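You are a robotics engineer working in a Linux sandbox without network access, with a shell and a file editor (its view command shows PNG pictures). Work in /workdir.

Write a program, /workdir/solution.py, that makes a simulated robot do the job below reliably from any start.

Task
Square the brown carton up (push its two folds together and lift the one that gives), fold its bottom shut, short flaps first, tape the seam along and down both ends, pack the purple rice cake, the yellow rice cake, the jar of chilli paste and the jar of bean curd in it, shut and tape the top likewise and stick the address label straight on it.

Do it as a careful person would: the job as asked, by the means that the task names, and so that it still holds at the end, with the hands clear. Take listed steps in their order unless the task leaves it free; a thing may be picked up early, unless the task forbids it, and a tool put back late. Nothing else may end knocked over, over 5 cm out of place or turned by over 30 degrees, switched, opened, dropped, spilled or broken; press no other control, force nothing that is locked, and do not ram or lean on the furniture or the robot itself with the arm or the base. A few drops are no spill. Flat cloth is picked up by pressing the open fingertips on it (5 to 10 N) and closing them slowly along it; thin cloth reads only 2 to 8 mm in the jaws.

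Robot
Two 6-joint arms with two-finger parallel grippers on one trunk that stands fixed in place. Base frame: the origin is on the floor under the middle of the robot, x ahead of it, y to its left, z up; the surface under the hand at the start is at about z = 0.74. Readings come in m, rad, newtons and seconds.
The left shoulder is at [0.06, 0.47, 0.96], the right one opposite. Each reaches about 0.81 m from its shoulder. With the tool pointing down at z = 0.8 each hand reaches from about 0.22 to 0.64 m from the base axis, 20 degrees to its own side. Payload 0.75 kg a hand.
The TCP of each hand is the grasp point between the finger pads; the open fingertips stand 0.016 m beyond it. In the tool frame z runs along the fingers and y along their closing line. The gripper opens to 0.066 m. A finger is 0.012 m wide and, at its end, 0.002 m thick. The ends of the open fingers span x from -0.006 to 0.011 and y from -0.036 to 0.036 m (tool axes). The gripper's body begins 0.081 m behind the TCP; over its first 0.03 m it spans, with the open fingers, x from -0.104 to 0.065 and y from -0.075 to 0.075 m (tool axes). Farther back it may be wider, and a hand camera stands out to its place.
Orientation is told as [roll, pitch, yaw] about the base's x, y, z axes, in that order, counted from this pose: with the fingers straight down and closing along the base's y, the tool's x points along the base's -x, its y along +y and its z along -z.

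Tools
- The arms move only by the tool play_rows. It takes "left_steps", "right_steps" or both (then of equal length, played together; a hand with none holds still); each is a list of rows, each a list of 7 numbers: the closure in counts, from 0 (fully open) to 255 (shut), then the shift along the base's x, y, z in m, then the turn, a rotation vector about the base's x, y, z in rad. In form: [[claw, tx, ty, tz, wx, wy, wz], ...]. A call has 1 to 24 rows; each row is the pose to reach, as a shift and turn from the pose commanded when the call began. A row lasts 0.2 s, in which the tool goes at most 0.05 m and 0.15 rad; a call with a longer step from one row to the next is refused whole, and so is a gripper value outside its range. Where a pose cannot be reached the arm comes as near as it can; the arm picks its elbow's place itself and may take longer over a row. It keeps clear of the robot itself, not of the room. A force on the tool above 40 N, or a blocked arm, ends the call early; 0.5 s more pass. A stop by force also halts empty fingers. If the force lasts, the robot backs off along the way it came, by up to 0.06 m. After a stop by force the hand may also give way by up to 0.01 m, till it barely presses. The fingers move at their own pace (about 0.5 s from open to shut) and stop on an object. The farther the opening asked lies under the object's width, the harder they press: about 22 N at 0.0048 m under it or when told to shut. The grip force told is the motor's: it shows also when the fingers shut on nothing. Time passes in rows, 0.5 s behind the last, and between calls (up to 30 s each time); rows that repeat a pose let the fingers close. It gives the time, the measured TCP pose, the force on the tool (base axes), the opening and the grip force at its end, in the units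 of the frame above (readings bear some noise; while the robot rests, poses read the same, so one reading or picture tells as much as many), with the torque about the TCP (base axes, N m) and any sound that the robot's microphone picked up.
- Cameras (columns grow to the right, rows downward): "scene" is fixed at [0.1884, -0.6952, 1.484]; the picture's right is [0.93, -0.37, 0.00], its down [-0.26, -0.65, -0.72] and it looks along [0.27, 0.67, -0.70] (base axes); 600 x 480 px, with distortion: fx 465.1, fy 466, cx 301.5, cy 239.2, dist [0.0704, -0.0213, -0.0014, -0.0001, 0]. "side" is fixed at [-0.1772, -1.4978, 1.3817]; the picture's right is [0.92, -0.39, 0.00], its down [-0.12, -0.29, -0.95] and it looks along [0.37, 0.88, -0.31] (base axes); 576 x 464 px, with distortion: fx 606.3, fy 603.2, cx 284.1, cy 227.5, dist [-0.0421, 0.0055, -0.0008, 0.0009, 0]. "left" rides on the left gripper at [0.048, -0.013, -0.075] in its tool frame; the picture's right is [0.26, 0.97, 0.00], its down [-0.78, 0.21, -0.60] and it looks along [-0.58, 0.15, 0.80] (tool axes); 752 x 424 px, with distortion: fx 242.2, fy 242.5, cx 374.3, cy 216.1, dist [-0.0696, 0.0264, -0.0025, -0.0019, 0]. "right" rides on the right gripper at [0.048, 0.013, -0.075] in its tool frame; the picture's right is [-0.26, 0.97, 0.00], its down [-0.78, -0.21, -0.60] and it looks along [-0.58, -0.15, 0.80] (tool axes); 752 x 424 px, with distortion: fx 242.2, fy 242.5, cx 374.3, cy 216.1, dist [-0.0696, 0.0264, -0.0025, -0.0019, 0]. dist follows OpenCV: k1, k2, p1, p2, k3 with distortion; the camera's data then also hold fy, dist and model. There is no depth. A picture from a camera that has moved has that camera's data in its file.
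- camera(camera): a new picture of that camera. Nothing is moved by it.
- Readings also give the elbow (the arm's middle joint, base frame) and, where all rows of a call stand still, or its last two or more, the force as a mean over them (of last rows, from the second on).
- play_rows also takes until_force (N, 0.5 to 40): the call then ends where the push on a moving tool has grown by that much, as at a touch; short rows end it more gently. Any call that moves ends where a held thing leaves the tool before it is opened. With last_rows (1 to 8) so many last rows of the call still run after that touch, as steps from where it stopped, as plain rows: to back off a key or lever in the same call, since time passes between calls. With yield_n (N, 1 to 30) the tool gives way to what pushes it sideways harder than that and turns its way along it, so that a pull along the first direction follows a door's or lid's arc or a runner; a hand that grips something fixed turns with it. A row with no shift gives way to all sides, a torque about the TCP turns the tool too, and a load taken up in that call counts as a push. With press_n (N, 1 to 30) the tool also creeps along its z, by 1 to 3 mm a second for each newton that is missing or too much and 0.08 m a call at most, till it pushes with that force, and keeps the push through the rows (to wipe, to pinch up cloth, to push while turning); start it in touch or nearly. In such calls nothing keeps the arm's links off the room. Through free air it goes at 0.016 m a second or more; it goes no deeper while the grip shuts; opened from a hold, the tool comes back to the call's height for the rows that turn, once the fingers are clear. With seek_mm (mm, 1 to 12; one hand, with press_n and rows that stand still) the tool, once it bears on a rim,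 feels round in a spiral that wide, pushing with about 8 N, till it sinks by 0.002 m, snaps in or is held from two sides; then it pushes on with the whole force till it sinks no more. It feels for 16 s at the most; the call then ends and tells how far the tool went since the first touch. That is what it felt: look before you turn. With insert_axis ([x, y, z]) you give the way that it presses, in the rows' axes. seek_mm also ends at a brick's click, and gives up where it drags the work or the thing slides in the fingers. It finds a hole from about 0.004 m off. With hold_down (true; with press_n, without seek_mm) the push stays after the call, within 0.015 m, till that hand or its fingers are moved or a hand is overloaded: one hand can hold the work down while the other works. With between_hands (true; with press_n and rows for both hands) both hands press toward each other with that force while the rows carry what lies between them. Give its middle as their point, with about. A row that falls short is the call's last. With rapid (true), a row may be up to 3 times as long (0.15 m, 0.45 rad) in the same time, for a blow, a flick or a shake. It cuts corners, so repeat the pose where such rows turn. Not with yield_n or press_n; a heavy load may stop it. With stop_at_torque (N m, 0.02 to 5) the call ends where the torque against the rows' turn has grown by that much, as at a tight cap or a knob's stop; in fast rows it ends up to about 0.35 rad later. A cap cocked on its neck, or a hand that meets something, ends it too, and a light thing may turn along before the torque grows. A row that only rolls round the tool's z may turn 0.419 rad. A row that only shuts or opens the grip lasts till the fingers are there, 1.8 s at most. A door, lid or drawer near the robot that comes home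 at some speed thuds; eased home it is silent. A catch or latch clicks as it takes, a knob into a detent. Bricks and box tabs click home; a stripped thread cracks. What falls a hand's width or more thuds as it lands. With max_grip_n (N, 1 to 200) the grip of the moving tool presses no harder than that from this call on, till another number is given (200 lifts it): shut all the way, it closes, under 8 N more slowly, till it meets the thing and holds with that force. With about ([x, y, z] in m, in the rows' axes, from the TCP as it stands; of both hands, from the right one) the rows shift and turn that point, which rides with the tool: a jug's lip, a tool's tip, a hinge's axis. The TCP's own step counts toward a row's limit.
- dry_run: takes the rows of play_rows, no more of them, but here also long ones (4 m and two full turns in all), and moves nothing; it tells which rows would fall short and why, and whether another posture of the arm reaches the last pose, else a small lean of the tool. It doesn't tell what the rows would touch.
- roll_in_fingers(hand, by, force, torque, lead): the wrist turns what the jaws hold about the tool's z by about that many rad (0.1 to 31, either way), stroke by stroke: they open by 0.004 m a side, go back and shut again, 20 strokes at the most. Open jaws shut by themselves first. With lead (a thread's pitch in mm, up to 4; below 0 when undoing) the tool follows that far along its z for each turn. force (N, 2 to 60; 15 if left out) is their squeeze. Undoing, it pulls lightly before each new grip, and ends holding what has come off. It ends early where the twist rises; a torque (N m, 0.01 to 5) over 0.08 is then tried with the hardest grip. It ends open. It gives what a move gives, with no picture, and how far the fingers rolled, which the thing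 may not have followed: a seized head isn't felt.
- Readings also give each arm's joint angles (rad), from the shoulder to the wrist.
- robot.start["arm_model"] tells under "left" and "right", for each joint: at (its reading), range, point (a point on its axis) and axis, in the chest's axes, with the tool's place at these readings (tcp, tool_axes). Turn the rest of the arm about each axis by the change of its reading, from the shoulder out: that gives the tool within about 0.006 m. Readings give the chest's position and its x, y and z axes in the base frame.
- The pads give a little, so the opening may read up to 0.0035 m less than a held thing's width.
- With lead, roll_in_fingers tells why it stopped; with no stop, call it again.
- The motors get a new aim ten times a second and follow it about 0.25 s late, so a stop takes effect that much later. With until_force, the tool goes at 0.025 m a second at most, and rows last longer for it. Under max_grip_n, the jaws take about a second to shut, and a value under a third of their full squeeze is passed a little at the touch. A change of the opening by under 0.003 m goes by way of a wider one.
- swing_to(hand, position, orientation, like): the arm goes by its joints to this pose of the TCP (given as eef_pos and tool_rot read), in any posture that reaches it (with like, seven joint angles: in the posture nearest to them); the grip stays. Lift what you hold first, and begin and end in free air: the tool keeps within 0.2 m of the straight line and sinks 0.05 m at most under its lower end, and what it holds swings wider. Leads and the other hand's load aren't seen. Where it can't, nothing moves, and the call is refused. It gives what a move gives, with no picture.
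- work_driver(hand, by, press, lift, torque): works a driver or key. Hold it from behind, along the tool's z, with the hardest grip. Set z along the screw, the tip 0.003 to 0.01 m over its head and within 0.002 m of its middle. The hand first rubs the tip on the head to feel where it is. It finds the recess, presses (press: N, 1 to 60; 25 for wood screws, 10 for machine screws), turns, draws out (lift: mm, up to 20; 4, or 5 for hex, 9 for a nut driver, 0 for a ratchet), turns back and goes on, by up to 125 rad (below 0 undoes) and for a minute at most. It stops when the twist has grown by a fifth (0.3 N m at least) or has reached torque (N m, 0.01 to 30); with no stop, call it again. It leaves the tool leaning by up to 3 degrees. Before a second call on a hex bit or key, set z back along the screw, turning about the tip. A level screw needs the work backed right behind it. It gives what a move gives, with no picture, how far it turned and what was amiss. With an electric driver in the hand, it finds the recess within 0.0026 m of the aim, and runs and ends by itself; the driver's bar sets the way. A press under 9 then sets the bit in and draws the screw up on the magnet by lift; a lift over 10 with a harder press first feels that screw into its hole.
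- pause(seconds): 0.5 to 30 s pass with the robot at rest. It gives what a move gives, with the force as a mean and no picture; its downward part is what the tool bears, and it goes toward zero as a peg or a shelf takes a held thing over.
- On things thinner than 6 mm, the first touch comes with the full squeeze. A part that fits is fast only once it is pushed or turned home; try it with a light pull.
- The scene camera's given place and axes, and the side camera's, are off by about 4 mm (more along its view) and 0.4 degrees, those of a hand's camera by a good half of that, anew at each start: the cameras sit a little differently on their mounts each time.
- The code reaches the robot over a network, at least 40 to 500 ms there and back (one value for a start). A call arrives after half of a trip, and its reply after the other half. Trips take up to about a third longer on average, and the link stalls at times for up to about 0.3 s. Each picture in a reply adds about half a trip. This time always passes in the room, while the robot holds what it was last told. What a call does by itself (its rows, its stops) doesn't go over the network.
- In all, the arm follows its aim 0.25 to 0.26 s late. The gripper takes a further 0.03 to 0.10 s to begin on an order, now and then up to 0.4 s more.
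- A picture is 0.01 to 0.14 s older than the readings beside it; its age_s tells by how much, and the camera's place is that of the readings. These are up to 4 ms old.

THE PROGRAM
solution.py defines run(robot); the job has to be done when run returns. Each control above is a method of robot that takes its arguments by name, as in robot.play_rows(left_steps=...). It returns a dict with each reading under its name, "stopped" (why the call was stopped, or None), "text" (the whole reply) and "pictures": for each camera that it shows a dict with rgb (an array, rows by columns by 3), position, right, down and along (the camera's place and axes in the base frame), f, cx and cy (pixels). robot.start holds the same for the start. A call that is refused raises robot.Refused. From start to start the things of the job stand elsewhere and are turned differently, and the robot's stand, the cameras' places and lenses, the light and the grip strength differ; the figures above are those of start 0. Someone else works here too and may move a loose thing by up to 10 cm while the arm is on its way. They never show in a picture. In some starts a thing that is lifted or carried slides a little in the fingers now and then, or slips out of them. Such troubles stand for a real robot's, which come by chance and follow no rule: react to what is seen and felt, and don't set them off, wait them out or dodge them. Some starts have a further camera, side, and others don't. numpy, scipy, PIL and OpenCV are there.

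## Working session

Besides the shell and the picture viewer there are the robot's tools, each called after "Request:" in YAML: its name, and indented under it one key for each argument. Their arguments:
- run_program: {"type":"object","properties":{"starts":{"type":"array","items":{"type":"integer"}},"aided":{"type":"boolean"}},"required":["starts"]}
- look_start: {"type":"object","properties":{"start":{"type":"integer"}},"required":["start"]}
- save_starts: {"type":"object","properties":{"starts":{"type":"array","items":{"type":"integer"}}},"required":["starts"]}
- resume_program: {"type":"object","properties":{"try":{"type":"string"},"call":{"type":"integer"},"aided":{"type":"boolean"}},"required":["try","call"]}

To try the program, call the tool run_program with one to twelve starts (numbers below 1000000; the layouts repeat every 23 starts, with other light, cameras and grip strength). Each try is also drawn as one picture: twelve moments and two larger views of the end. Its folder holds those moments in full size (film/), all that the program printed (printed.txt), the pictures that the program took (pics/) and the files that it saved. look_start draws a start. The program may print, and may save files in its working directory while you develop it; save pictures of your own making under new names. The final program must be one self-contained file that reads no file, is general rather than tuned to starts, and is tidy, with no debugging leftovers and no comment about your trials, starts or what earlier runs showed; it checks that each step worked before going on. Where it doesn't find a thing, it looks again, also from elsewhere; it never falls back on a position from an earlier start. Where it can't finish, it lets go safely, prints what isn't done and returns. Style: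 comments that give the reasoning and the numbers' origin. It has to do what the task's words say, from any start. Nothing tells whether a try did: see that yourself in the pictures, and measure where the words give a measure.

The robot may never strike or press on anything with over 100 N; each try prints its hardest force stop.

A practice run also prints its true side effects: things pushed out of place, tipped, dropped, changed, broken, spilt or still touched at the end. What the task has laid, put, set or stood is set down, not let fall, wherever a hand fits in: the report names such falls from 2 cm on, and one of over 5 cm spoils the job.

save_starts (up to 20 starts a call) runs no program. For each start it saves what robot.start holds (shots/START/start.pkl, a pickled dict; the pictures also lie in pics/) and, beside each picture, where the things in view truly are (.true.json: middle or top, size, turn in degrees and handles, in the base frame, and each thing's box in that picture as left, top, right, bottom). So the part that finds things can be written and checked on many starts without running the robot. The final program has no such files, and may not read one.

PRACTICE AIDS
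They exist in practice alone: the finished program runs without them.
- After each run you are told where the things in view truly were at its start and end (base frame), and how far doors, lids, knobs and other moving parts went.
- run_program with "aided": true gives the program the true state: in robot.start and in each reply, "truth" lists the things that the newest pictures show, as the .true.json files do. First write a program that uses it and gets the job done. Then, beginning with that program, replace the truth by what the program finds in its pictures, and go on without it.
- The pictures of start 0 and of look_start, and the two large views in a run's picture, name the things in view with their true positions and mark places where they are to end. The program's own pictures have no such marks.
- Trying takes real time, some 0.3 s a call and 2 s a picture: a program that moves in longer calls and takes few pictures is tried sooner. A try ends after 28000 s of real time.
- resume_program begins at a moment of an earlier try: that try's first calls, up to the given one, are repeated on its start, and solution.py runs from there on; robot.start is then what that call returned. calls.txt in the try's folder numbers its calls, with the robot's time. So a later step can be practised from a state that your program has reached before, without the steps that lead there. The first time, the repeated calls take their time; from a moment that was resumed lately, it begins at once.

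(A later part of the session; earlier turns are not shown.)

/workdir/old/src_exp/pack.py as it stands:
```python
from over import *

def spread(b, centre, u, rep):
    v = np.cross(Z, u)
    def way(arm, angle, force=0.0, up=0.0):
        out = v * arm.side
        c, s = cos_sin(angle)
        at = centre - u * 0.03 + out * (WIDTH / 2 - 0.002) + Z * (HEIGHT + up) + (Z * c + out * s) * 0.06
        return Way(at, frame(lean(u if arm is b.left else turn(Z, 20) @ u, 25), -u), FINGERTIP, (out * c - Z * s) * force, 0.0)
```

```bash
cd /workdir; cat src/tape.py
```

```text
from pack import *

# ---------------------------------------------------------------- taping

# The fingers take the gun's handle here, leaning toward the roller; once lifted it droops between the
# pads until the handle's end rests against the hand.
GRIP_ON_GUN, PICK_LEANS, HELD_LEAN = vec(-0.05, HANDLE[1], 0), (34, 42), 54


def way_up_from(w, place):
    """Way points from the grasp on the lying gun upward, 0.02 m apart.

    The hand leans further as it rises, which keeps its wrist bent and the drooping gun level.
    The forearm cannot quite make half a turn, so the hand may have to stand a little askew."""
    first = np.interp(place.centre[0], [0.43, 0.52], PICK_LEANS)
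    for askew in (0, 3, -3, 6, -6, 9, -9, 12, -12, 15, -15):
        ways = [Way(place.at(GRIP_ON_GUN[0] + 4 * up ** 2, GRIP_ON_GUN[1], GUN_HEIGHT + up),
                    turn(Z, askew) @ place.axes @ frame(lean(X, first + 200 * up), X)) for up in np.arange(6) * 0.02]
        try:
            if np.abs(np.diff([w.right.posture(way, 0.13) for way in ways], axis=0)).max() < 0.5:
                return ways
        except Failed:
            continue
    raise Failed("the gun lies out of reach")


def hanging(w):
    """The gun with its nose down in front of the shoulder: on the way through here it never lies on its back."""
    return {w.right: Way(*w.right.fk(np.radians([5, 15, 65, 35, 75, -35]))[:2])}


def take_gun(w):
    gun, right = w.gun, w.right
    for _ in range(6):
        planned = gun.place
        ways = way_up_from(w, planned)
        w.travel({right: ways[4].moved(gap=0.06)})
        if not w.find(gun, [w.view("right", right)], 0.15, right):
            w.find_again(gun, right)
        if not gun.place.near(planned, 0.015, 6):
            continue
        w.go({right: way_up_from(w, gun.place)[2].moved(Z * 0.01)}, within=0.002)
        if not w.find(gun, [w.view("right", right)], 0.03, right):
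            continue
        ways = way_up_from(w, gun.place)
        w.go({right: ways[2]}, within=0.002)
        if w.move({right: ways[1]}, step=0.01) and right.behind()[2] > -0.008 and w.move({right: ways[0]}, step=0.01):
            w.move({right: ways[0].moved(gap=0.0)}, hold=4, max_grip_n=10)
            if 0.017 < right.width < 0.027:
                # It goes back to where it was first taken from, as this hand's readings tell that.
                w.plan.gun = w.plan.gun or gun.place
                in_hand = frame(lean(X, HELD_LEAN), X)
                points = np.vstack([part[::5] for part in GUN[1:]])
                right.carry(gun, 4.5, (vec(0.035, -0.01, 0) - GRIP_ON_GUN) @ in_hand, (points - GRIP_ON_GUN) @ in_hand)
                w.room.drop(gun.name)
                w.go({right: ways[1:]}, step=0.015)
                w.grip(right, 0.0, max_grip_n=200)
                w.travel(hanging(w), pace=0.7)
                return
            w.grip(right, 0.06)
        w.go({right: ways[2:]})
    raise Failed("the gun could not be gripped")


def put_gun_back(w):
    """Its drooping nose meets the table first, which turns it level again."""
    right, ways = w.right, way_up_from(w, w.plan.gun)
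    w.travel(hanging(w), pace=0.7)
    w.travel({right: ways[-1]}, pace=0.7)
    w.move({right: ways[::-1]}, step=0.01)
    right.empty()
    w.grip(right, 0.06)
    w.note(w.gun, w.plan.gun)
    w.go({right: ways[1:5]})


class Stroke:
    """The gun's way along the seam toward the robot, told as that of its roller.

    x counts from the carton's middle along the stroke, z from its top; `lean` is how far the handle leads."""

    def __init__(self, carton):
        self.carton = carton
        self.in_hand = frame(lean(X, HELD_LEAN), X)
        self.roller = (ROLLER - GRIP_ON_GUN) @ self.in_hand

    def way(self, x, z, lean, push=0.0, down=0.0):
        c, s = cos_sin(lean)
        u = self.carton.place.u
        nose, blade = u * s - Z * c, Z * s + u * c
        R, force = np.column_stack([nose, blade, np.cross(nose, blade)]) @ self.in_hand, -u * push - Z * down
        # The pads give, so the gun turns back under the push, by a radian for 18 N m.
        axle = self.in_hand[2]
        give = axle * (np.cross(self.roller, -force @ R) @ axle) / 18
        return Way(self.carton.at(-x, 0, z), R, rot(give) @ self.roller, force)

    def align(self, w):
        """Measure where the hanging roller truly is against the carton; returns by how much it was off."""
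        right, behind = w.right, (GREEN, LIGHT, CREAM)
        roller, axes, seam = right.point(self.roller), right.R @ self.in_hand.T, self.carton.place.axes

        def gun(*error):
            return [roller + seam @ error[:3] + (points - ROLLER) @ (rot(error[3:]) @ axes).T for points in GUN[:4]]

        error = np.zeros(6)
        views = w.align_on_carton(w.look(w.left), gun(*error), behind)
        box = carton_shape(self.carton.place, self.carton.rim + BOARD / 2)
        for _ in range(2):
            fit = Fit(gun, np.zeros(6), (0.008, 0.02, 0.015) + (0.06,) * 3,
                      outlines_of(views, gun(*error), (RED, ORANGE), box, behind=behind, slack=0.04), aligned=True)
            error = fit.values
        if fit.support < 40:
            raise Failed("the gun does not show")
        # The cameras may all look along the seam, so that direction is left to the touch.
        self.roller = self.roller + seam[:, 1:] @ error[1:3] @ right.R
        return np.linalg.norm(error[1:3])


def draw_tape(w):
    """One strip up the far wall, along the seam and down the near wall, while the left hand holds the carton.

    The tape sticks where the roller bears with some 4 N; the joints' friction takes a part of each push."""
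    carton, (left, right) = w.carton, w.arms
    stroke = Stroke(carton)
    way, u, v = stroke.way, carton.place.u, carton.place.v
    wall, top = LENGTH / 2 + BOARD / 2 + ROLLER_RADIUS, ROLLER_RADIUS + 0.002

    def on_both_flaps(height):
        return Way(carton.at(-0.08, 0, height + 0.003), frame(lean(carton.place.u, 42), -Z), HEEL, gap=FULL_OPENING)

    def behind_the_gun(aside, height):
        return Way(carton.at(0.02, aside, height + 0.003), frame(lean(unit(u * 0.6 - v), 38), Z), TOE, gap=FULL_OPENING)

    def holding(brace=0.0):
        """The left hand's push, with a part against that of the roller."""
        return u * brace - Z * 12

    def lay_far_wall():
        """The gun leans far back, so that its plate clears the rim even where it gives in the fingers."""
        w.go({right: [way(-wall - 0.028, -0.01, -10), way(-wall - 0.022, -0.048, -24)]}, within=0.003)
        w.move({left: left.goal.moved(push=holding(4))})
        far = w.bear({right: way(-wall, -0.048, -24, 8)}, 0.045)[right] - wall
        for z in (-0.036, -0.025, -0.014, -0.003):
            w.move({right: way(far, z, -23, 8)}, step=0.006)
        w.move({right: way(far, 0.018, -20, 6)}, step=0.007)
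        w.move({right: way(far, 0.04, -10), left: left.goal.moved(push=holding())}, step=0.01)

    def lay_top():
        """The gun stays upright over its roller, so that the push does not twist it in the fingers.

        The roller goes out to both edges from within, where it cannot catch on the rim."""
        w.go({right: way(-0.085, 0.035, 12)})
        level = top - w.bear({right: way(-0.085, top, 12, 0, 11)}, 0.03)[right]
        w.move({right: [way(-0.128, level, 12, 0, 11), way(-0.128, level + 0.015, 12), way(-0.095, level + 0.01, 12)]}, step=0.008)
        w.move({right: [way(-0.095, level, 12, 0, 11), way(-0.065, level, 14, 1, 11)]}, step=0.008)
        w.go({left: [on_both_flaps(0.03), on_both_flaps(0.05).moved(v * 0.15)]})
        w.move({right: way(0.075, level, 18, 1, 11)}, step=0.01)
        w.travel({left: behind_the_gun(0.105, 0.05)})
        w.go({left: behind_the_gun(0.055, 0.02)})
        w.bear({left: behind_the_gun(0.055, 0).moved(push=holding())}, 0.025)
        w.move({right: [way(0.124, level, 20, 1, 11), way(0.115, level + 0.018, 22)]}, step=0.008)

    def lay_near_wall():
        """The handle leads as far as the arms' plate allows, so that the roll clears the rim; tipping the
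        gun back onto its blade cuts the tape. The left fingers hold in line with the push.

        Under the push the roller lies up to 0.025 m lower than it reads, so it first rolls up until it is surely past the rim."""
        steep = next((angle for angle in (64, 61, 58, 55) if w.room.room_for(right, [way(wall, -0.05, angle).moved(gap=0.022)], ["carton"]) > 0), 52)
        w.go({right: way(0.085, top + 0.025, steep)})
        rim = -w.bear({right: way(0.085, top, steep, 0, 6)}, 0.035)[right]
        w.move({right: [way(x, rim + z, steep) for x, z in ((0.085, top + 0.012), (wall + 0.022, top + 0.006), (wall + 0.022, -0.015))]}, step=0.012)
        w.go({left: [behind_the_gun(0.055, 0.02), behind_the_gun(0, 0.02)]})
        w.bear({left: behind_the_gun(0, 0).moved(push=holding())}, 0.025)
        w.move({left: left.goal.moved(push=holding(-3))})
        near = wall - w.bear({right: way(wall, rim - 0.015, steep, -7)}, 0.045)[right]
        w.move({right: [way(near, rim + 0.02, steep, -7), way(near + 0.015, rim + 0.025, steep), way(near + 0.015, rim - 0.015, steep)]}, step=0.007)
        w.move({right: [way(near, rim + z, steep, -8) for z in (-0.015, -0.05)]}, step=0.006)
        w.move({right: way(near, rim - 0.048, 31, -7)}, step=0.01)
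        w.move({right: [way(near + 0.015, rim - 0.045, 30), way(near + 0.025, 0.05, 30)]}, step=0.01)

    # The raised flaps' edges are 0.04 m apart, and a finger has to land on each.
    w.travel({left: on_both_flaps(0.09)})
    w.see_carton(w.look(left), left)
    w.go({left: on_both_flaps(0.06)}, within=0.002)
    w.move({left: on_both_flaps(0.03).moved(push=-Z * 5)}, step=0.01)
    w.bear({left: on_both_flaps(0).moved(push=holding())}, 0.02)
    w.expect(long=(90, 90))
    w.travel({right: way(-wall - 0.03, 0.035, 8)}, pace=0.7)
    for _ in range(3):
        w.go({right: way(-wall - 0.03, 0.035, 8)}, within=0.003)
        if stroke.align(w) < 0.012:
            break
    lay_far_wall()
    lay_top()
    lay_near_wall()
    w.go({right: way(0.1, 0.1, 25).moved(-v * 0.15), left: behind_the_gun(0.055, 0.08)})


def bare_spots(w):
    """The places (u, z) on the seam and down both ends where the pictures show card instead of tape."""
    carton = w.carton
    u, v = carton.place.u, carton.place.v
    views = w.stand_back(carton.at())
    w.see_carton(views)
    w.travel({w.left: w.gaze(w.left, carton.at(-LENGTH / 2), u - v * 0.6, 25, 0.17),
              w.right: w.gaze(w.right, carton.at(LENGTH / 2), v - u * 0.75, 30, 0.16)})
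    views += w.look(*w.arms)[1:]
    views = [Fit(carton.shape, carton.values, (0.001, 0.001) + (0.3,) * 5,
                 outlines_of([view], carton.shape(*carton.values), (BROWN, ORANGE), gun_shape(w.gun.place))).corrected(view)
             for view in views]
    spots = [(x, BOARD / 2, Z) for x in np.arange(-0.11, 0.111, 0.02)]
    spots += [(end * (LENGTH + BOARD) / 2, z, u * end) for end in (-1, 1) for z in (-0.012, -0.03, -0.046)]
    bare = []
    for x, z, normal in spots:
        # Tape is redder and less blue than the card on either side of it, where it does not glare.
        points, votes = vec(*[carton.at(x, y, z) for y in (-0.055, -0.045, 0.045, 0.055, -0.012, -0.007, 0.007, 0.012)]), 0.0
        for view in views:
            toward = view.position - points[-1]
            card = view.sample(view.shows(BROWN, ORANGE), points, False)
            if unit(toward) @ normal > 0.25 and card[:4].sum() >= 2 and card[4:].sum() >= 3:
                warmth = view.sample(view.shade, points) @ vec(1, -1)
                more = np.median(warmth[4:][card[4:]]) - np.median(warmth[:4][card[:4]])
                votes += (1.5 if more > 0.15 else -1 if abs(more) < 0.07 else 0) * (unit(toward) @ normal) / np.linalg.norm(toward)
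        if votes < 0:
            bare.append((x, z))
    return bare


def tape_shut(w):
    w.see_carton()
    take_gun(w)
    draw_tape(w)
    put_gun_back(w)
    if bare_spots(w):
        raise Failed("the tape leaves a part of the seam bare")
```

```bash
cd /workdir; cat src/eyes.py
```

```text
from motion import *

# ---------------------------------------------------------------- finding things

CELL = 0.004
GRID = np.stack(np.meshgrid(np.arange(0.05, 0.95, CELL), np.arange(-0.8, 0.7, CELL), TABLE, indexing="ij"), -1)[:, :, 0]


def oblong(length, width, u0=0.0, v0=0.0, hollow=None):
    """A region in a thing's own axes; with `hollow` only a rim of that width."""
    def region(u, v):
        depth = np.minimum(length / 2 - np.abs(u - u0), width / 2 - np.abs(v - v0))
        return (depth > 0) & (depth < (hollow or 1))
    return region


def ring(inner, outer, u0=0.0, v0=0.0):
    return lambda u, v: np.abs(np.hypot(u - u0, v - v0) - (inner + outer) / 2) <= (outer - inner) / 2


class Thing:
    """Something on the table: what it looks like and where it was last seen.

    Its patches (colours, height, region, weight) serve the search; its outline, in `colours`
    against what is `behind` it, serves the fit."""

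    def __init__(self, name, shape, colours, patches, yaws=(0,), convex=True, behind=(GREEN,), face=None):
        self.name, self.shape, self.colours, self.patches, self.yaws = name, shape, colours, patches, yaws
        self.convex, self.behind, self.face = convex, behind, face or shape
        self.place = None

    def search(self, views, others=(), within=None):
        """The place at which the patches best match the pictures laid over the table, if any does.

        A pixel counts for a patch where it has the patch's colour, and against it where the table shows."""
        free = [~view.silhouette(others, 2) if others else True for view in views]
        maps = []
        for colours, height, _, _ in self.patches:
            votes = np.array([view.sample((view.shows(*colours) & clear) * 1 - (view.shows(GREEN) & (GREEN not in colours)),
                                          GRID + Z * height) for view, clear in zip(views, free)])
            voters = len(views) if GREEN in colours else np.maximum(np.abs(votes).sum(axis=0), 1)
            maps.append((votes.sum(axis=0) / voters).astype(np.float32))
        near = np.linalg.norm(GRID - self.place.centre, axis=2) < within if within else True
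        steps = np.arange(-66, 67) * CELL
        offsets = np.stack(np.meshgrid(steps, steps, 0.0, indexing="ij"), -1)[:, :, 0]
        best, place = 0.0, None
        for yaw in self.yaws:
            u, v, _ = np.moveaxis(offsets @ turn(Z, yaw), -1, 0)
            scores = []
            for evidence, (_, _, region, weight) in zip(maps, self.patches):
                kernel = region(u, v).astype(np.float32)
                scores.append(cv2.filter2D(evidence, -1, kernel / kernel.sum(), borderType=cv2.BORDER_CONSTANT) * weight)
            # The first patch has to be there: at least a quarter of it.
            score = np.where(near & (scores[0] > 0.25 * self.patches[0][3]), sum(scores), 0)
            if score.max() > best:
                best, place = score.max(), Place(*GRID.reshape(-1, 3)[score.argmax(), :2], yaw)
        return place

    def fit(self, views, place, others=(), trusted=None):
        outlines = outlines_of(views, self.face(place), self.colours, others, self.convex, self.behind)
        return Fit(lambda *values: self.face(Place(*values)), place.values, (0.02, 0.02, 15), outlines, trusted)


def outlines_of(views, parts, colours, others=(), convex=False, behind=(GREEN,), slack=0.015):
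    """In each picture the border of the coloured pieces that lie mostly where the parts are expected."""
    outlines = []
    for view in views:
        distance = np.linalg.norm(np.vstack(parts).mean(axis=0) - view.position)
        expected = view.silhouette(parts, slack * view.f / distance)
        mask = view.shows(*colours) & ~(view.silhouette(others, 2) if others else np.False_)
        # Closing joins across creases and gaps; opening takes off the fringes of other things.
        pieces = [piece for piece in blobs(grow(grow(grow(grow(mask, -1), 3), -4), 2), 25)
                  if (piece & expected).sum() > 0.6 * piece.sum()]
        if pieces:
            mask = grow(np.any(pieces, axis=0), 1) & mask | np.any(pieces, axis=0)
            if convex:
                hull = cv2.convexHull(np.argwhere(mask)[:, ::-1].astype(np.int32))
                mask = cv2.fillConvexPoly(np.zeros(mask.shape, np.uint8), hull, 1) > 0
            outlines.append(view.outline(mask, behind))
    return outlines


def cake(name, colour):
    """A band of print runs round its middle, so the ends count most."""
    return Thing(name, cake_shape, (colour,), [((colour,), 0.022, oblong(0.112, 0.04), 0.5),
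                                               ((colour,), 0.022, oblong(0.026, 0.036, 0.043), 0.5),
                                               ((colour,), 0.022, oblong(0.026, 0.036, -0.043), 0.5),
                                               ((GREEN,), 0.015, oblong(0.16, 0.09, hollow=0.012), 0.3)], range(-90, 90, 10))


def jar(name, colour):
    return Thing(name, jar_shape, (colour,), [((colour,), JAR_HEIGHT, ring(0, 0.021), 1),
                                              ((GREEN,), JAR_HEIGHT, ring(0.03, 0.04), 0.5)])


def things_of_the_job():
    """In the order of the search: what is found first hides its colours from the later ones."""
    return [
        Thing("flat carton", flat_shape, (BROWN,), [((BROWN,), 0.012, oblong(0.4, 0.27), 1),
                                                    ((GREEN,), 0.005, oblong(0.46, 0.33, hollow=0.02), 0.5)],
              range(-135, -44, 5)),
        Thing("tape gun", gun_shape, (RED, ORANGE), [((ORANGE,), 0.053, ring(0.04, 0.053, *ROLL[:2]), 1),
                                                     ((RED,), 0.053, ring(0, 0.034, *ROLL[:2]), 1),
                                                     ((RED,), 0.04, oblong(0.125, 0.018, *HANDLE[:2]), 1)],
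              range(-180, 180, 6), convex=False),
        cake("purple rice cake", PURPLE), cake("yellow rice cake", YELLOW),
        jar("jar of chilli paste", RED), jar("jar of bean curd", YELLOW),
        Thing("leaflet", leaflet_shape, (), [((LIGHT,), 0.015, oblong(0.03, 0.39, 0.02), 1),
                                             ((GREEN,), 0, oblong(0.03, 0.41, -0.02), 1),
                                             ((CREAM, BROWN), 0.13, oblong(0.08, 0.39, 0.08), 3)], range(-40, 41, 4)),
        Thing("label feeder", feeder_shape, (LIGHT,), [((LIGHT,), FEEDER[2], oblong(0.108, 0.07), 1),
                                                       ((DARK,), FEEDER[2], oblong(0.115, 0.108, 0.026, hollow=0.014), 1),
                                                       ((GREEN,), 0.04, oblong(0.23, 0.2, 0.015, hollow=0.02), 0.7)],
              range(-60, 61, 6), convex=False, behind=(GREEN, DARK), face=label_shape)]


class Carton:
    """The squared carton: its place, the height of its rim and the angles of its upper flaps."""

    def __init__(self, place, rim):
        self.place, self.rim, self.short, self.long = place, rim, (0, 0), (0, 0)

    def shape(self, x, y, yaw, *angles):
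        return carton_shape(Place(x, y, yaw), self.rim, angles[:2], angles[2:])

    @property
    def values(self):
        return vec(*self.place.values, *self.short, *self.long)

    def at(self, u=0.0, v=0.0, z=0.0):
        """A point counted from the middle of the rim."""
        return self.place.at(u, v, self.rim + z)


class Worker(Robot):
    """The robot with its cameras and what it knows of the things."""

    def __init__(self, robot):
        super().__init__(robot)
        self.casts = {name: colour_cast(picture["rgb"]) for name, picture in robot.start["pictures"].items()}
        self.scene_error = np.zeros(6)
        self.things = {thing.name: thing for thing in things_of_the_job()}
        self.flat, self.gun, *_, self.leaflet, self.feeder = self.things.values()
        self.goods = [thing for name, thing in self.things.items() if "cake" in name or "jar" in name]
        self.table = self.plan = self.tube = self.carton = None

    def view(self, name, arm=None):
        return View(self.robot.camera(camera=name)["pictures"][name], self.casts[name], arm)

    def look(self, *arms):
        """Pictures from the scene camera and from these hands."""
        return [self.view("scene").corrected(self.scene_error)] + [self.view(arm.name, arm) for arm in arms]

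    def gaze(self, arm, target, toward, pitch, distance):
        """A way point from which the hand's camera has the target in the clear strip beside the fingers.

        The hand leans by `pitch` toward the level direction, or further if it has no room like that."""
        toward = unit(toward * vec(1, 1, 0))
        point = vec(0.048, -0.013 * arm.side, -0.075) + vec(-0.3, 0.12 * arm.side, 1) * (distance + 0.075)
        ways = [Way(target, frame(lean(toward, pitch + more), -toward), point, gap=FULL_OPENING) for more in (0, 7, -7, 14, 21, 28)]
        return max(ways, key=lambda way: min(self.room.room_for(arm, [way]), 0.03))

    def alike(self, thing):
        """The parts of other things that could be mistaken for this one."""
        colours = set(thing.patches[0][0] + thing.colours) if thing.colours else {BROWN}
        return [part for other in self.things.values() if other is not thing and other.place
                and colours & set(other.colours) for part in other.shape(other.place)]

    def find(self, thing, views, within=None, trusted=None):
        """Search the pictures for the thing and fit its outline. Returns the fit, or None if it doesn't show."""
        others = self.alike(thing)
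        place = thing.search(views, others, within)
        if place is None:
            return None
        if thing.colours:
            fit = thing.fit(views, place, others, trusted)
            if fit.support < 25 or fit.agreement < 0.5:
                return None
            place = Place(*fit.values)
        self.note(thing, place)
        return fit if thing.colours else True

    def survey(self):
        """Look over the table, from further poses until everything has been found."""
        views = [View(self.robot.start["pictures"]["scene"], self.casts["scene"])]
        for count, (x, y, pitch, yaw) in enumerate(((0.27, 0.16, -3, -15), (0.33, 0.37, -3, -20), (0.42, 0.25, -12, 0),
                                                    (0.3, 0.15, 10, 30), (0.4, 0.45, 15, -45))):
            self.travel({arm: Way(vec(x, y * arm.side, 1.13), turn(Z, yaw * arm.side) @ turn(Y, -pitch) @ DOWN, gap=FULL_OPENING)
                         for arm in self.arms})
            views += [self.view(arm.name, arm) for arm in self.arms]
            views += [self.view("scene")] if count % 2 else []
            fit = count and self.find(self.flat, views)
            if not fit:
                continue
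            # The large carton shows how each camera is off, so the small things agree between the pictures.
            aligned = [fit.corrected(view) for view in views]
            self.scene_error = fit.errors.get("scene", self.scene_error)
            for thing in self.things.values():
                if thing is not self.flat:
                    self.note(thing, None)
            missing = [thing.name for thing in self.things.values() if thing is not self.flat and not self.find(thing, aligned)]
            if set(missing) <= {"leaflet"}:
                green = blobs(grow(np.any([view.sample(view.shows(GREEN), GRID, False) for view in aligned], axis=0), -2), 1000)
                self.table = ConvexHull(GRID[np.any(green, axis=0)][:, :2]).equations
                return
        raise Failed("not everything was found on the table")

    def on_table(self, points):
        """How far the outermost point lies within the table's edge."""
        return -(points[:, :2] @ self.table[:, :2].T + self.table[:, 2]).max()

    def find_again(self, thing, arm):
        """Look for a thing that is not where it was: round its last place first, then over the whole table."""
        for x, y, within in ((*thing.place.centre[:2], 0.18), (0.4, 0.3 * arm.side, None), (0.55, 0.1 * arm.side, None),
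                             (0.3, 0.05 * arm.side, None)):
            target = vec(np.clip(x, 0.3, 0.58), y, TABLE)
            self.travel({arm: self.gaze(arm, target, target - arm.shoulder, 5, 0.3)})
            if self.find(thing, self.look(arm), within):
                return
        raise Failed("the %s is nowhere to be seen" % thing.name)

    def stand_back(self, target):
        """Both hands go where their cameras see the target from either side; returns the pictures."""
        self.travel({arm: self.gaze(arm, target, X * 0.5 - Y * arm.side, 20, 0.27) for arm in self.arms})
        return self.look(*self.arms)

    def rest(self, *arms):
        self.travel({arm: Way(vec(0.3, 0.4 * arm.side, 1.08), DOWN, gap=FULL_OPENING) for arm in arms})

    def fit_carton(self, views, shape, guesses, spread, trusted=None):
        """The best fit of a shape of the carton from these guesses; if none serves, from places round about."""
        gun = gun_shape(self.gun.place) if self.gun.place else ()
        fits = []
        for dx, dy in ((0, 0), (0.06, 0), (-0.06, 0), (0, 0.06), (0, -0.06)):
            for x, y, *rest in guesses:
                start = vec(x + dx, y + dy, *rest)
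                fits.append(Fit(shape, start, spread, outlines_of(views, shape(*start), (BROWN, ORANGE), gun), trusted))
            best = max(fits, key=lambda fit: fit.support * fit.agreement)
            if best.support > 60 and best.agreement > 0.8:
                break
        if best.support < 40 or best.agreement < 0.65:
            raise Failed("the carton does not look as it should")
        self.room.put("carton", best.parts)
        return best

    def expect(self, **changes):
        """Take note of what has been done to the carton."""
        vars(self.carton).update(changes)
        self.room.put("carton", self.carton.shape(*self.carton.values))

    def align_on_carton(self, views, hidden, behind=(GREEN,)):
        """The pictures with their cameras set right by the outline of the shut carton, of which a part is hidden."""
        def shut(*values):
            return carton_shape(Place(*values), self.carton.rim + BOARD / 2)

        guess = self.carton.place.values
        fit = Fit(shut, guess, (0.008, 0.008, 3), outlines_of(views, shut(*guess), (BROWN, ORANGE), hidden, behind=behind))
        if fit.support < 60:
            raise Failed("the carton does not show")
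        self.expect(place=Place(*fit.values))
        return [fit.corrected(view) for view in views]

    def see_carton(self, views=None, trusted=None):
        """Measure the carton's place and flaps; without pictures given, from poses that suit."""
        carton = self.carton
        if views is None:
            views = self.stand_back(carton.at(z=-0.02))
        fit = self.fit_carton(views, carton.shape, [carton.values], (0.02, 0.02, 5, 8, 8, 8, 8), trusted)
        carton.place, carton.short, carton.long = Place(*fit.values[:3]), fit.values[3:5], fit.values[5:]
        return fit
```

```bash
cd /workdir; cat src/fold.py; diff old/src_073/square.py src/square.py | grep '^<' 
```

```text
from square import *

# ---------------------------------------------------------------- folding flaps
# A crease springs back: held for some seconds at an angle, a flap comes to rest at 0.8 of it less 24 degrees.
# The long flaps pass only over short ones that lie level, so those are bent far into the carton.


def on_flap(carton, inward, angle, radius, R, point, force=0.0, gap=None, aside=0.0):
    """A tool point on the outside of the short flap that folds along `inward`."""
    c, s = cos_sin(angle)
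    outside = Z * s - inward * c
    hinge = carton.at(0, aside, -0.005) - inward * LENGTH / 2
    return Way(hinge + (inward * s + Z * c) * radius + outside * 0.003, R, point, -outside * force, gap)


def on_short_flap(carton, inward, angle, force=0.0, flipped=False):
    """Fingertips that follow a short flap down into the carton, bearing first with one corner, then the other."""
    side = 1 if flipped else -1
    corners = (0.008, -0.006) if flipped else (-0.006, 0.008)
    return on_flap(carton, inward, angle, 0.06, frame(lean(inward, np.interp(angle, [60, 150], [32, 3])), inward * side),
                   vec(np.interp(angle, [60, 120], corners), 0, 0.016), force, 0.01)


# The fingertips' way with a long flap: (inward from the wall, above the rim, push inward, push down).
LONG_FLAP_WAY = ((0, 0.066, 2, 0), (0.018, 0.064, 4, 1), (0.033, 0.058, 4, 1.5), (0.047, 0.048, 3, 2.5),
                 (0.058, 0.033, 2, 3.5), (0.064, 0.017, 1, 4), (0.066, 0, 0, 6))


def on_long_flap(carton, arm, inside, height, across=0.0, down=0.0):
    """Open fingers, well apart along the flap so that the carton does not turn.

    Each hand has that side up, and leans so far, as keeps its wrist's joints away from their ends."""
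    inward = -carton.place.v * arm.side
    leans, corner = ((44, 35), HEEL) if arm.side > 0 else ((34, 28), TOE)
    return Way(carton.at(-0.035, 0, height + 0.002) + inward * (inside - WIDTH / 2 - 0.002),
               frame(lean(inward, np.interp(inside, [0.02, 0.06], leans)), Z * arm.side), corner, inward * across - Z * down, 0.06)


def fold_long_flaps(w, *arms):
    """These hands fold the long flaps on their sides and keep them down."""
    carton = w.carton
    outside = {arm: min(0.062 * cos_sin(carton.long[int(arm is w.left)])[1], 0) - 0.022 for arm in arms}
    w.travel({arm: on_long_flap(carton, arm, outside[arm] - 0.01, 0.085) for arm in arms})
    w.go({arm: on_long_flap(carton, arm, outside[arm], 0.062) for arm in arms}, within=0.003)
    for stages in (LONG_FLAP_WAY[:2], LONG_FLAP_WAY[2:3], LONG_FLAP_WAY[3:4], LONG_FLAP_WAY[4:]):
        went = w.move({arm: [on_long_flap(carton, arm, *stage) for stage in stages] for arm in arms}, step=0.011)
        if not went or max(np.linalg.norm(arm.behind()) for arm in arms) > 0.024:
            raise Failed("a long flap jams on a short one")


def leave_long_flaps(w):
    w.robot.pause(seconds=7)
    w.go({arm: [on_long_flap(w.carton, arm, *stage[:2]) for stage in LONG_FLAP_WAY[-2:1:-1]]
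          + [on_long_flap(w.carton, arm, -0.03, 0.08)] for arm in w.arms})
    w.expect(short=(90, 90), long=(50, 50))


def drag_by_flap(w, goal, distance=0.015, degrees=5):
    """Bring the open carton this near to its place, by the long flap on its right."""
    carton, right = w.carton, w.right
    for _ in range(3):
        start = carton.place
        if start.near(goal, distance, degrees):
            return

        def pinch(place, up=0.0, gap=None):
            along = -lean(-place.v, carton.long[0])
            return Way(place.at(0.03, -WIDTH / 2, carton.rim) + along * (FLAP - 0.022 + up), frame(-along, place.u), gap=gap)

        w.travel({right: pinch(start, 0.06, 0.04)})
        w.go({right: pinch(start)}, within=0.002)
        w.grip(right, 0.0)
        w.move({right: [pinch(start.toward(goal, t)) for t in np.linspace(0, 1, 9)]}, step=0.02)
        w.grip(right, 0.04)
        w.go({right: pinch(goal, 0.06)})
        w.expect(place=goal)
        w.see_carton()
    if not carton.place.near(goal, distance + 0.01, degrees + 3):
        raise Failed("the carton could not be brought to its place")


def bend_short_flaps(w):
    """Both hands bend the short flaps far into the empty carton. Returns whether they got there."""
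    carton, aside = w.carton, dict.fromkeys(w.arms, 0.0)

    def short_flaps(angle, force=0.0):
        return {arm: way.moved(carton.place.v * aside[arm], gap=way.gap) for arm in w.arms
                for way in [on_short_flap(carton, carton.place.u * arm.side, angle, force, flipped=True)]}

    def bend(*angles):
        """Returns the hands that have stayed behind."""
        w.go([short_flaps(angle, 3) for angle in angles], step=0.02)
        return [arm for arm in w.arms if np.linalg.norm(arm.behind()) > 0.014]

    w.travel({arm: way.moved(Z * 0.06 - carton.place.u * arm.side * 0.02, gap=0.01) for arm, way in short_flaps(-25).items()})
    w.go(short_flaps(-20), within=0.003)
    bent, angle = False, 70
    if not (bend(-10, 10, 30) or bend(40, 50) or bend(60, 70)):
        # A hand's rail has 0.008 m to spare between the long flaps. If it lands on one, the torque tells on which.
        for _ in range(3):
            caught = bend(80, 90, 100, 110, 120) or bend(130, 140) or bend(150, 157)
            if not caught:
                w.robot.pause(seconds=7)
                bent, angle = True, 150
                break
            sides = {arm: np.sign(arm.torque @ carton.place.u) for arm in caught}
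            bend(115, 100, 70)
            aside.update({arm: aside[arm] - 0.008 * side for arm, side in sides.items()})
            bend(70)
    w.move([short_flaps(angle) for angle in range(angle, 59, -10)], step=0.02)
    w.go({arm: arm.goal.moved(Z * 0.08) for arm in w.arms})
    return bent


def fold_bottom(w):
    for _ in range(4):
        w.see_carton()
        drag_by_flap(w, w.plan.standing, 0.025, 10)
        if bend_short_flaps(w):
            break
    else:
        raise Failed("the short flaps do not go down")
    w.expect(short=(90, 90))
    w.see_carton()
    drag_by_flap(w, w.plan.taping)
    fold_long_flaps(w, *w.arms)
    leave_long_flaps(w)


def fold_top(w):
    """The goods leave room to overbend only the near short flap; the right hand holds the far one down.

    It stands astride the right long flap, so its outer finger also keeps the carton from sliding."""
    carton, (left, right) = w.carton, w.arms
    w.see_carton()
    u = carton.place.u
    astride = turn(u, 20) @ frame(lean(-u, 40), -Z)

    def short_flaps(angle, force=0.0):
        """On its way down the outer finger keeps 0.015 m from the wall, and the hand's body outside the long flap's end."""
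        finger = vec(np.interp(angle, [30, 70], [-0.006, 0.008]), -FULL_OPENING / 2, 0.016)
        radius = min(0.062, inside / cos_sin(max(angle, 1))[1])
        return {left: on_short_flap(carton, u, angle, force),
                right: on_flap(carton, -u, angle, radius, astride, finger, force * 0.062 / radius,
                               FULL_OPENING, np.interp(angle, [40, 90], [-0.062, -0.041]))}

    inside = 0.044
    w.travel({arm: way.moved(Z * 0.04, gap=way.gap) for arm, way in short_flaps(-20).items()})
    w.go(short_flaps(-20), within=0.003)
    w.move([short_flaps(angle, 2) for angle in range(0, 41, 10)], step=0.02)
    for inside in (0.044, 0.034, 0.026):
        w.go([short_flaps(angle, 3) for angle in range(50, 101, 10)], step=0.02)
        if right.behind()[2] > -0.016:
            break
        w.go([short_flaps(angle, 2) for angle in (70, 45)], step=0.02)
    else:
        raise Failed("the far short flap does not go down")
    w.move({right: right.goal.moved(carton.place.v * 0.011)}, step=0.005)
    # The cakes stop the near flap at about 146 degrees.
    w.move({left: [on_short_flap(carton, u, angle, 3) for angle in range(105, 156, 10)]}, step=0.02)
    w.robot.pause(seconds=10)
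    w.move({left: [on_short_flap(carton, u, angle) for angle in range(135, 59, -15)]}, step=0.02)
    w.expect(short=(90, 90))
    fold_long_flaps(w, left)
    leaving = right.goal.moved(push=Z * 0)
    w.go({right: [leaving.moved(carton.place.axes @ offset) for offset in (vec(0.02, -0.02, 0.02), vec(0.07, -0.04, 0.06))]})
    w.expect(long=(carton.long[0], 90))
    fold_long_flaps(w, right)
    leave_long_flaps(w)


def turn_over(w):
    """Clamp the carton between the open left fingers, which roll it over, and the right fingertips as a pivot."""
    carton, (left, right) = w.carton, w.arms
    start, end = carton.place, w.plan.packing
    # The clamp sits at the carton's centre of weight, this far from its bottom.
    depth = 0.085

    def clamp(t, force=9.0, out=0.0, up=0.0):
        c, s = cos_sin(180 * t)
        place = start.toward(end, t)
        # Half-way, with the left hand level, the carton is swung to where that wrist is not stretched.
        v = place.moved(yaw=(-10 - place.yaw) * s).v
        at = place.at(z=np.interp(t, [0, 1], [UPSIDE_DOWN - depth, depth]) + up)
        half = WIDTH / 2 + 0.002 + out
        return {left: Way(at + v * (half + 0.007 * abs(cos_sin(42 * c)[1])), turn(v, -20 - 180 * t) @ frame(lean(-v, 90 - 42 * c), Z),
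                          (0.002, 0, 0.016), -v * force, FULL_OPENING),
                right: Way(at - v * half, frame(lean(turn(Z, 20) @ v, 60), Z), (0.008, 0, 0.016), v * force, 0.0)}

    w.travel(clamp(0, 0, 0.04, 0.1))
    w.go(clamp(0, 0, 0.015), within=0.002)
    w.move(clamp(0), step=0.005)
    w.move([clamp(t, up=0.03 + 0.065 * abs(cos_sin(180 * t)[1]) ** 0.5) for t in (0, 0.05, *np.arange(1, 11) / 10)], step=0.015)
    w.move(clamp(1, up=-0.002), step=0.008)
    w.go([clamp(1, 0, 0.02), clamp(1, 0, 0.04, 0.04)])
    w.expect(place=end, rim=UPRIGHT, short=(0, 0), long=(0, 0))
    w.see_carton()
    drag_by_flap(w, end)
<     """Squeeze the two folds and lift the right one, which gives. Returns where the fingertips met the folds.
<     return near, far
< def on_the_fold(crease, u, angle, hold, drive=1.5):
<     """The right fingertips on the upper fold, holding toward the crease below and driving round it."""
<     radial, along = u * c + Z * s, Z * c - u * s
<     return Way(crease + radial * WIDTH, frame(lean(-u, 15), u), TOE, along * drive - radial * hold, 0.03)
< def overbend(w, crease, u):
<     """Push the walls on to where their creases stop, at 135 degrees: held there, they spring back to square."""
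<     right = w.right
<     w.move({right: [on_the_fold(crease, u, *stage) for stage in ((100, 7), (110, 5), (120, 4), (128, 3), (132, 2.5))]}, step=0.01)
<     w.bear({right: right.goal.moved(push=right.goal.push * vec(1, 1, 0) / 2 - Z * 7)}, 0.03)
<     w.robot.pause(seconds=8)
<     crease = right.point(TOE) - (Z - u) * WIDTH * np.sqrt(0.5)
<     w.move({right: [on_the_fold(crease, u, angle, 2, 0.5) for angle in (125, 115, 105, 95, 89)]}, step=0.01)
<     w.go({right: right.goal.moved(Z * 0.03 + u * 0.01, push=Z * 0)})
<     return Place(*(crease - u * LENGTH / 2)[:2], heading(u))
< def raise_the_walls(w, far):
<     They lean back as the left wall rises, and push the carton along so that the hand has room for that."""
<     left, right = w.arms
<     u = w.flat.place.u
<     heel, crease = left.point(HEEL) + Z * 0.001, far - u * WIDTH - Z * 0.006
<     slide = max((w.plan.squared.at(-LENGTH / 2) - heel) @ u, 0.01)
<     for angle, part in ((28, 0), (34, 0.3), (40, 0.6), (48, 0.9), (56, 1), (66, 1), (76, 1), (88, 1)):
<         tilt = np.interp(angle, [38, 80], [6, 50])
<         stop = Way(heel + u * (slide * part + 0.012 * (1 - cos_sin(tilt)[0])), frame(lean(u, tilt), -u), HEEL, u * 4)
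<         if not w.move({left: stop, right: on_the_fold(crease + u * slide * part, u, angle, 4)}, step=0.01):
<     crease = crease + u * (slide - left.behind() @ u)
<     w.move({right: on_the_fold(crease, u, 92, 7)})
<     return overbend(w, crease, u)
<     fit = w.fit_carton(views or w.stand_back(place.at(z=0.1)), lambda x, y, yaw, angle: tube_shape(Place(x, y, yaw), angle),
<                        (*place.values, angle), (0.02, 0.02, 5, 10))
<     for rise in (0.0035, 0.002, 0.005, 0.003):
<         slide_flat(w)
<         try:
<             _, far = part_the_layers(w, rise)
<             break
<         except Failed:
<             w.withdraw()
<             see_flat(w)
<     else:
<         raise Failed("the flat carton would not open")
<     w.tube = raise_the_walls(w, far), 90
<     w.note(w.flat, None)
<     for _ in range(3):
<         place, angle = see_tube(w)
<         if angle > 78:
<         crease = place.at(LENGTH / 2, 0, 0.002)
<         touching = on_the_fold(crease, place.u, angle, 0, 0)
<         w.travel({w.right: touching.moved(place.u * 0.02 + Z * 0.02, gap=0.03)})
<         w.move({w.right: [on_the_fold(crease, place.u, between, 5) for between in np.linspace(angle, 92, 5)]}, step=0.01)
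<         w.tube = overbend(w, crease, place.u), 90
```

```bash
cd /workdir; diff old/src_073/tape.py src/tape.py; cat dev/watch.py dev/stages.py dev/stub.py; cat dev/tr.sh
```

```text
129c129
<         return Way(carton.at(-0.08, 0, height + 0.003), frame(lean(u, 42), -Z), HEEL, gap=FULL_OPENING)
---
>         return Way(carton.at(-0.08, 0, height + 0.003), frame(lean(carton.place.u, 42), -Z), HEEL, gap=FULL_OPENING)
131,132c131,132
<     def beside_seam(height):
<         return Way(carton.at(0.02, 0.055, height + 0.003), frame(lean(unit(u * 0.6 - v), 36), Z), TOE, gap=FULL_OPENING)
---
>     def behind_the_gun(aside, height):
>         return Way(carton.at(0.02, aside, height + 0.003), frame(lean(unit(u * 0.6 - v), 38), Z), TOE, gap=FULL_OPENING)
139c139,140
<         w.go({right: [way(-wall - 0.028, -0.01, 0), way(-wall - 0.022, -0.05, -15)]}, within=0.003)
---
>         """The gun leans far back, so that its plate clears the rim even where it gives in the fingers."""
>         w.go({right: [way(-wall - 0.028, -0.01, -10), way(-wall - 0.022, -0.048, -24)]}, within=0.003)
141,143c142,146
<         far = w.bear({right: way(-wall, -0.05, -15, 8)}, 0.04)[right] - wall
<         w.move({right: [way(far, -0.004, -10, 8), way(far, 0.022, -5, 7)]}, step=0.007)
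<         w.move({right: way(far, 0.04, 5), left: left.goal.moved(push=holding())}, step=0.01)
---
>         far = w.bear({right: way(-wall, -0.048, -24, 8)}, 0.045)[right] - wall
>         for z in (-0.036, -0.025, -0.014, -0.003):
>             w.move({right: way(far, z, -23, 8)}, step=0.006)
>         w.move({right: way(far, 0.018, -20, 6)}, step=0.007)
>         w.move({right: way(far, 0.04, -10), left: left.goal.moved(push=holding())}, step=0.01)
146,149c149,155
<         """The gun stays upright over its roller, so that the push does not twist it in the fingers."""
<         w.go({right: way(-0.095, 0.035, 12)})
<         level = top - w.bear({right: way(-0.095, top, 12, 0, 11)}, 0.03)[right]
<         w.move({right: [way(-0.116, level, 12, 0, 11), way(-0.065, level, 14, 1, 11)]}, step=0.008)
---
>         """The gun stays upright over its roller, so that the push does not twist it in the fingers.
> 
>         The roller goes out to both edges from within, where it cannot catch on the rim."""
>         w.go({right: way(-0.085, 0.035, 12)})
>         level = top - w.bear({right: way(-0.085, top, 12, 0, 11)}, 0.03)[right]
>         w.move({right: [way(-0.128, level, 12, 0, 11), way(-0.128, level + 0.015, 12), way(-0.095, level + 0.01, 12)]}, step=0.008)
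>         w.move({right: [way(-0.095, level, 12, 0, 11), way(-0.065, level, 14, 1, 11)]}, step=0.008)
152,155c158,161
<         w.travel({left: beside_seam(0.05).moved(v * 0.05)})
<         w.go({left: beside_seam(0.02)})
<         w.bear({left: beside_seam(0).moved(push=holding())}, 0.025)
<         w.move({right: [way(0.114, level, 20, 1, 11), way(0.1, level + 0.015, 22)]}, step=0.008)
---
>         w.travel({left: behind_the_gun(0.105, 0.05)})
>         w.go({left: behind_the_gun(0.055, 0.02)})
>         w.bear({left: behind_the_gun(0.055, 0).moved(push=holding())}, 0.025)
>         w.move({right: [way(0.124, level, 20, 1, 11), way(0.115, level + 0.018, 22)]}, step=0.008)
158c164,165
<         """The handle leads far, so that the roll clears the rim; tipping the gun back onto its blade cuts the tape.
---
>         """The handle leads as far as the arms' plate allows, so that the roll clears the rim; tipping the
>         gun back onto its blade cuts the tape. The left fingers hold in line with the push.
161,164c168,173
<         w.go({right: way(0.075, top + 0.025, 52)})
<         rim = -w.bear({right: way(0.075, top, 52, 0, 7)}, 0.035)[right]
<         w.move({right: [way(0.075, rim + top + 0.012, 52), way(wall + 0.022, rim + top + 0.006, 52), way(wall + 0.022, rim - 0.015, 52)]},
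<                step=0.012)
---
>         steep = next((angle for angle in (64, 61, 58, 55) if w.room.room_for(right, [way(wall, -0.05, angle).moved(gap=0.022)], ["carton"]) > 0), 52)
>         w.go({right: way(0.085, top + 0.025, steep)})
>         rim = -w.bear({right: way(0.085, top, steep, 0, 6)}, 0.035)[right]
>         w.move({right: [way(x, rim + z, steep) for x, z in ((0.085, top + 0.012), (wall + 0.022, top + 0.006), (wall + 0.022, -0.015))]}, step=0.012)
>         w.go({left: [behind_the_gun(0.055, 0.02), behind_the_gun(0, 0.02)]})
>         w.bear({left: behind_the_gun(0, 0).moved(push=holding())}, 0.025)
166,168c175,177
<         near = wall - w.bear({right: way(wall, rim - 0.015, 52, -8)}, 0.04)[right]
<         w.move({right: [way(near, rim + 0.02, 52, -8), way(near + 0.015, rim + 0.025, 52), way(near + 0.015, rim - 0.015, 52)]}, step=0.007)
<         w.move({right: [way(near, rim + z, 52, -9) for z in (-0.015, -0.05)]}, step=0.006)
---
>         near = wall - w.bear({right: way(wall, rim - 0.015, steep, -7)}, 0.045)[right]
>         w.move({right: [way(near, rim + 0.02, steep, -7), way(near + 0.015, rim + 0.025, steep), way(near + 0.015, rim - 0.015, steep)]}, step=0.007)
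>         w.move({right: [way(near, rim + z, steep, -8) for z in (-0.015, -0.05)]}, step=0.006)
172,173c181,184
<     w.travel({left: on_both_flaps(0.08)})
<     w.go({left: on_both_flaps(0.06)}, within=0.003)
---
>     # The raised flaps' edges are 0.04 m apart, and a finger has to land on each.
>     w.travel({left: on_both_flaps(0.09)})
>     w.see_carton(w.look(left), left)
>     w.go({left: on_both_flaps(0.06)}, within=0.002)
185c196
<     w.go({right: way(0.1, 0.1, 25).moved(-v * 0.15), left: beside_seam(0.08)})
---
>     w.go({right: way(0.1, 0.1, 25).moved(-v * 0.15), left: behind_the_gun(0.055, 0.08)})
"""extra logging against the truth"""
from stages import *
import tape, harness
def watch(stroke=True):
    al=tape.Stroke.align
    def align(s,w):
        before=w.right.point(s.roller); r=al(s,w); t=true_roller(w)
        loc=lambda p: w.carton.place.local(p)-Z*w.carton.rim
        trace('align moved',mm(loc(w.right.point(s.roller))-loc(before)),'left over',t and mm(t[0]-loc(w.right.point(s.roller)))); return r
    tape.Stroke.align=align
    ac=Worker.align_on_carton
    def aoc(w,*a,**k):
        F=eyes.Fit; keep=[]
        eyes.Fit=lambda *a,**k: keep.append(F(*a,**k)) or keep[-1]
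        try: r=ac(w,*a,**k)
        finally: eyes.Fit=F
        P=true_carton(w); trace('shut fit %d/%.2f'%(keep[0].support,keep[0].agreement),P and mm(w.carton.place.local(P.centre)[:2]),angles()); return r
    Worker.align_on_carton=aoc
    bs=tape.bare_spots
    def bare(w):
        b=bs(w); (log if b else trace)('bare',[mm(x) for x in b]); return b
    tape.bare_spots=bare
    mv=Robot.move
    def watched(w,paths,**k):
        r=mv(w,paths,**k); c=caller()
        if stroke and c.startswith('lay_') and w.right in listed(paths) and w.right.goal.push.any() and k.get('step')!=0.006 or stroke and c.startswith('lay_near') and w.right.goal.push.any():
            w.look(); t=true_roller(w); trace('   true',c,t and (mm(t[0]),t[1].round(),t[2]),'w%.1f'%(w.right.width*1e3),now('brown carton') and (mm(now('brown carton')['centre']),now('brown carton')['tilt']),'')
        return r
    Robot.move=watched
    import label
    sl=label.see_label
    def see(w,shape,spread,views):
        dump('label_views',[(v.rgb,v.position,v.axes) for v in views]) if 0 else None
        r=sl(w,shape,spread,views); t=now('address label'); P=true_carton(w)
        log('label',None if r is None else (mm(r[:3] if len(r)>3 else r[:2]),(r[3:] if len(r)>3 else r[2:]).round()),'true',t and P and (mm(P.local(vec(*t['centre']))-Z*w.carton.rim),round(wrap(t['yaw']-P.yaw,180)),t['tilt'])); return r
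    label.see_label=see
from harness import *
from job import *
STAGES=[('survey',Worker.survey),('clear',clear_the_place),('square',square_up),('stand',stand_on_its_top),('bottom',fold_bottom),('tape1',tape_shut),
        ('over',turn_over),('pack',pack),('top',fold_top),('tape2',tape_shut),('label',stick_label)]
import sys; sys.path.insert(0,'/workdir/dev')
from watch import *
def run(robot):
    watch()
    run_stages(robot,STAGES,Worker)
#!/bin/bash
# tr.sh RUN_START pattern
grep -E "$2" /workdir/runs/${1/_/_start}/trace.txt | cut -c1-${3:-200}
```

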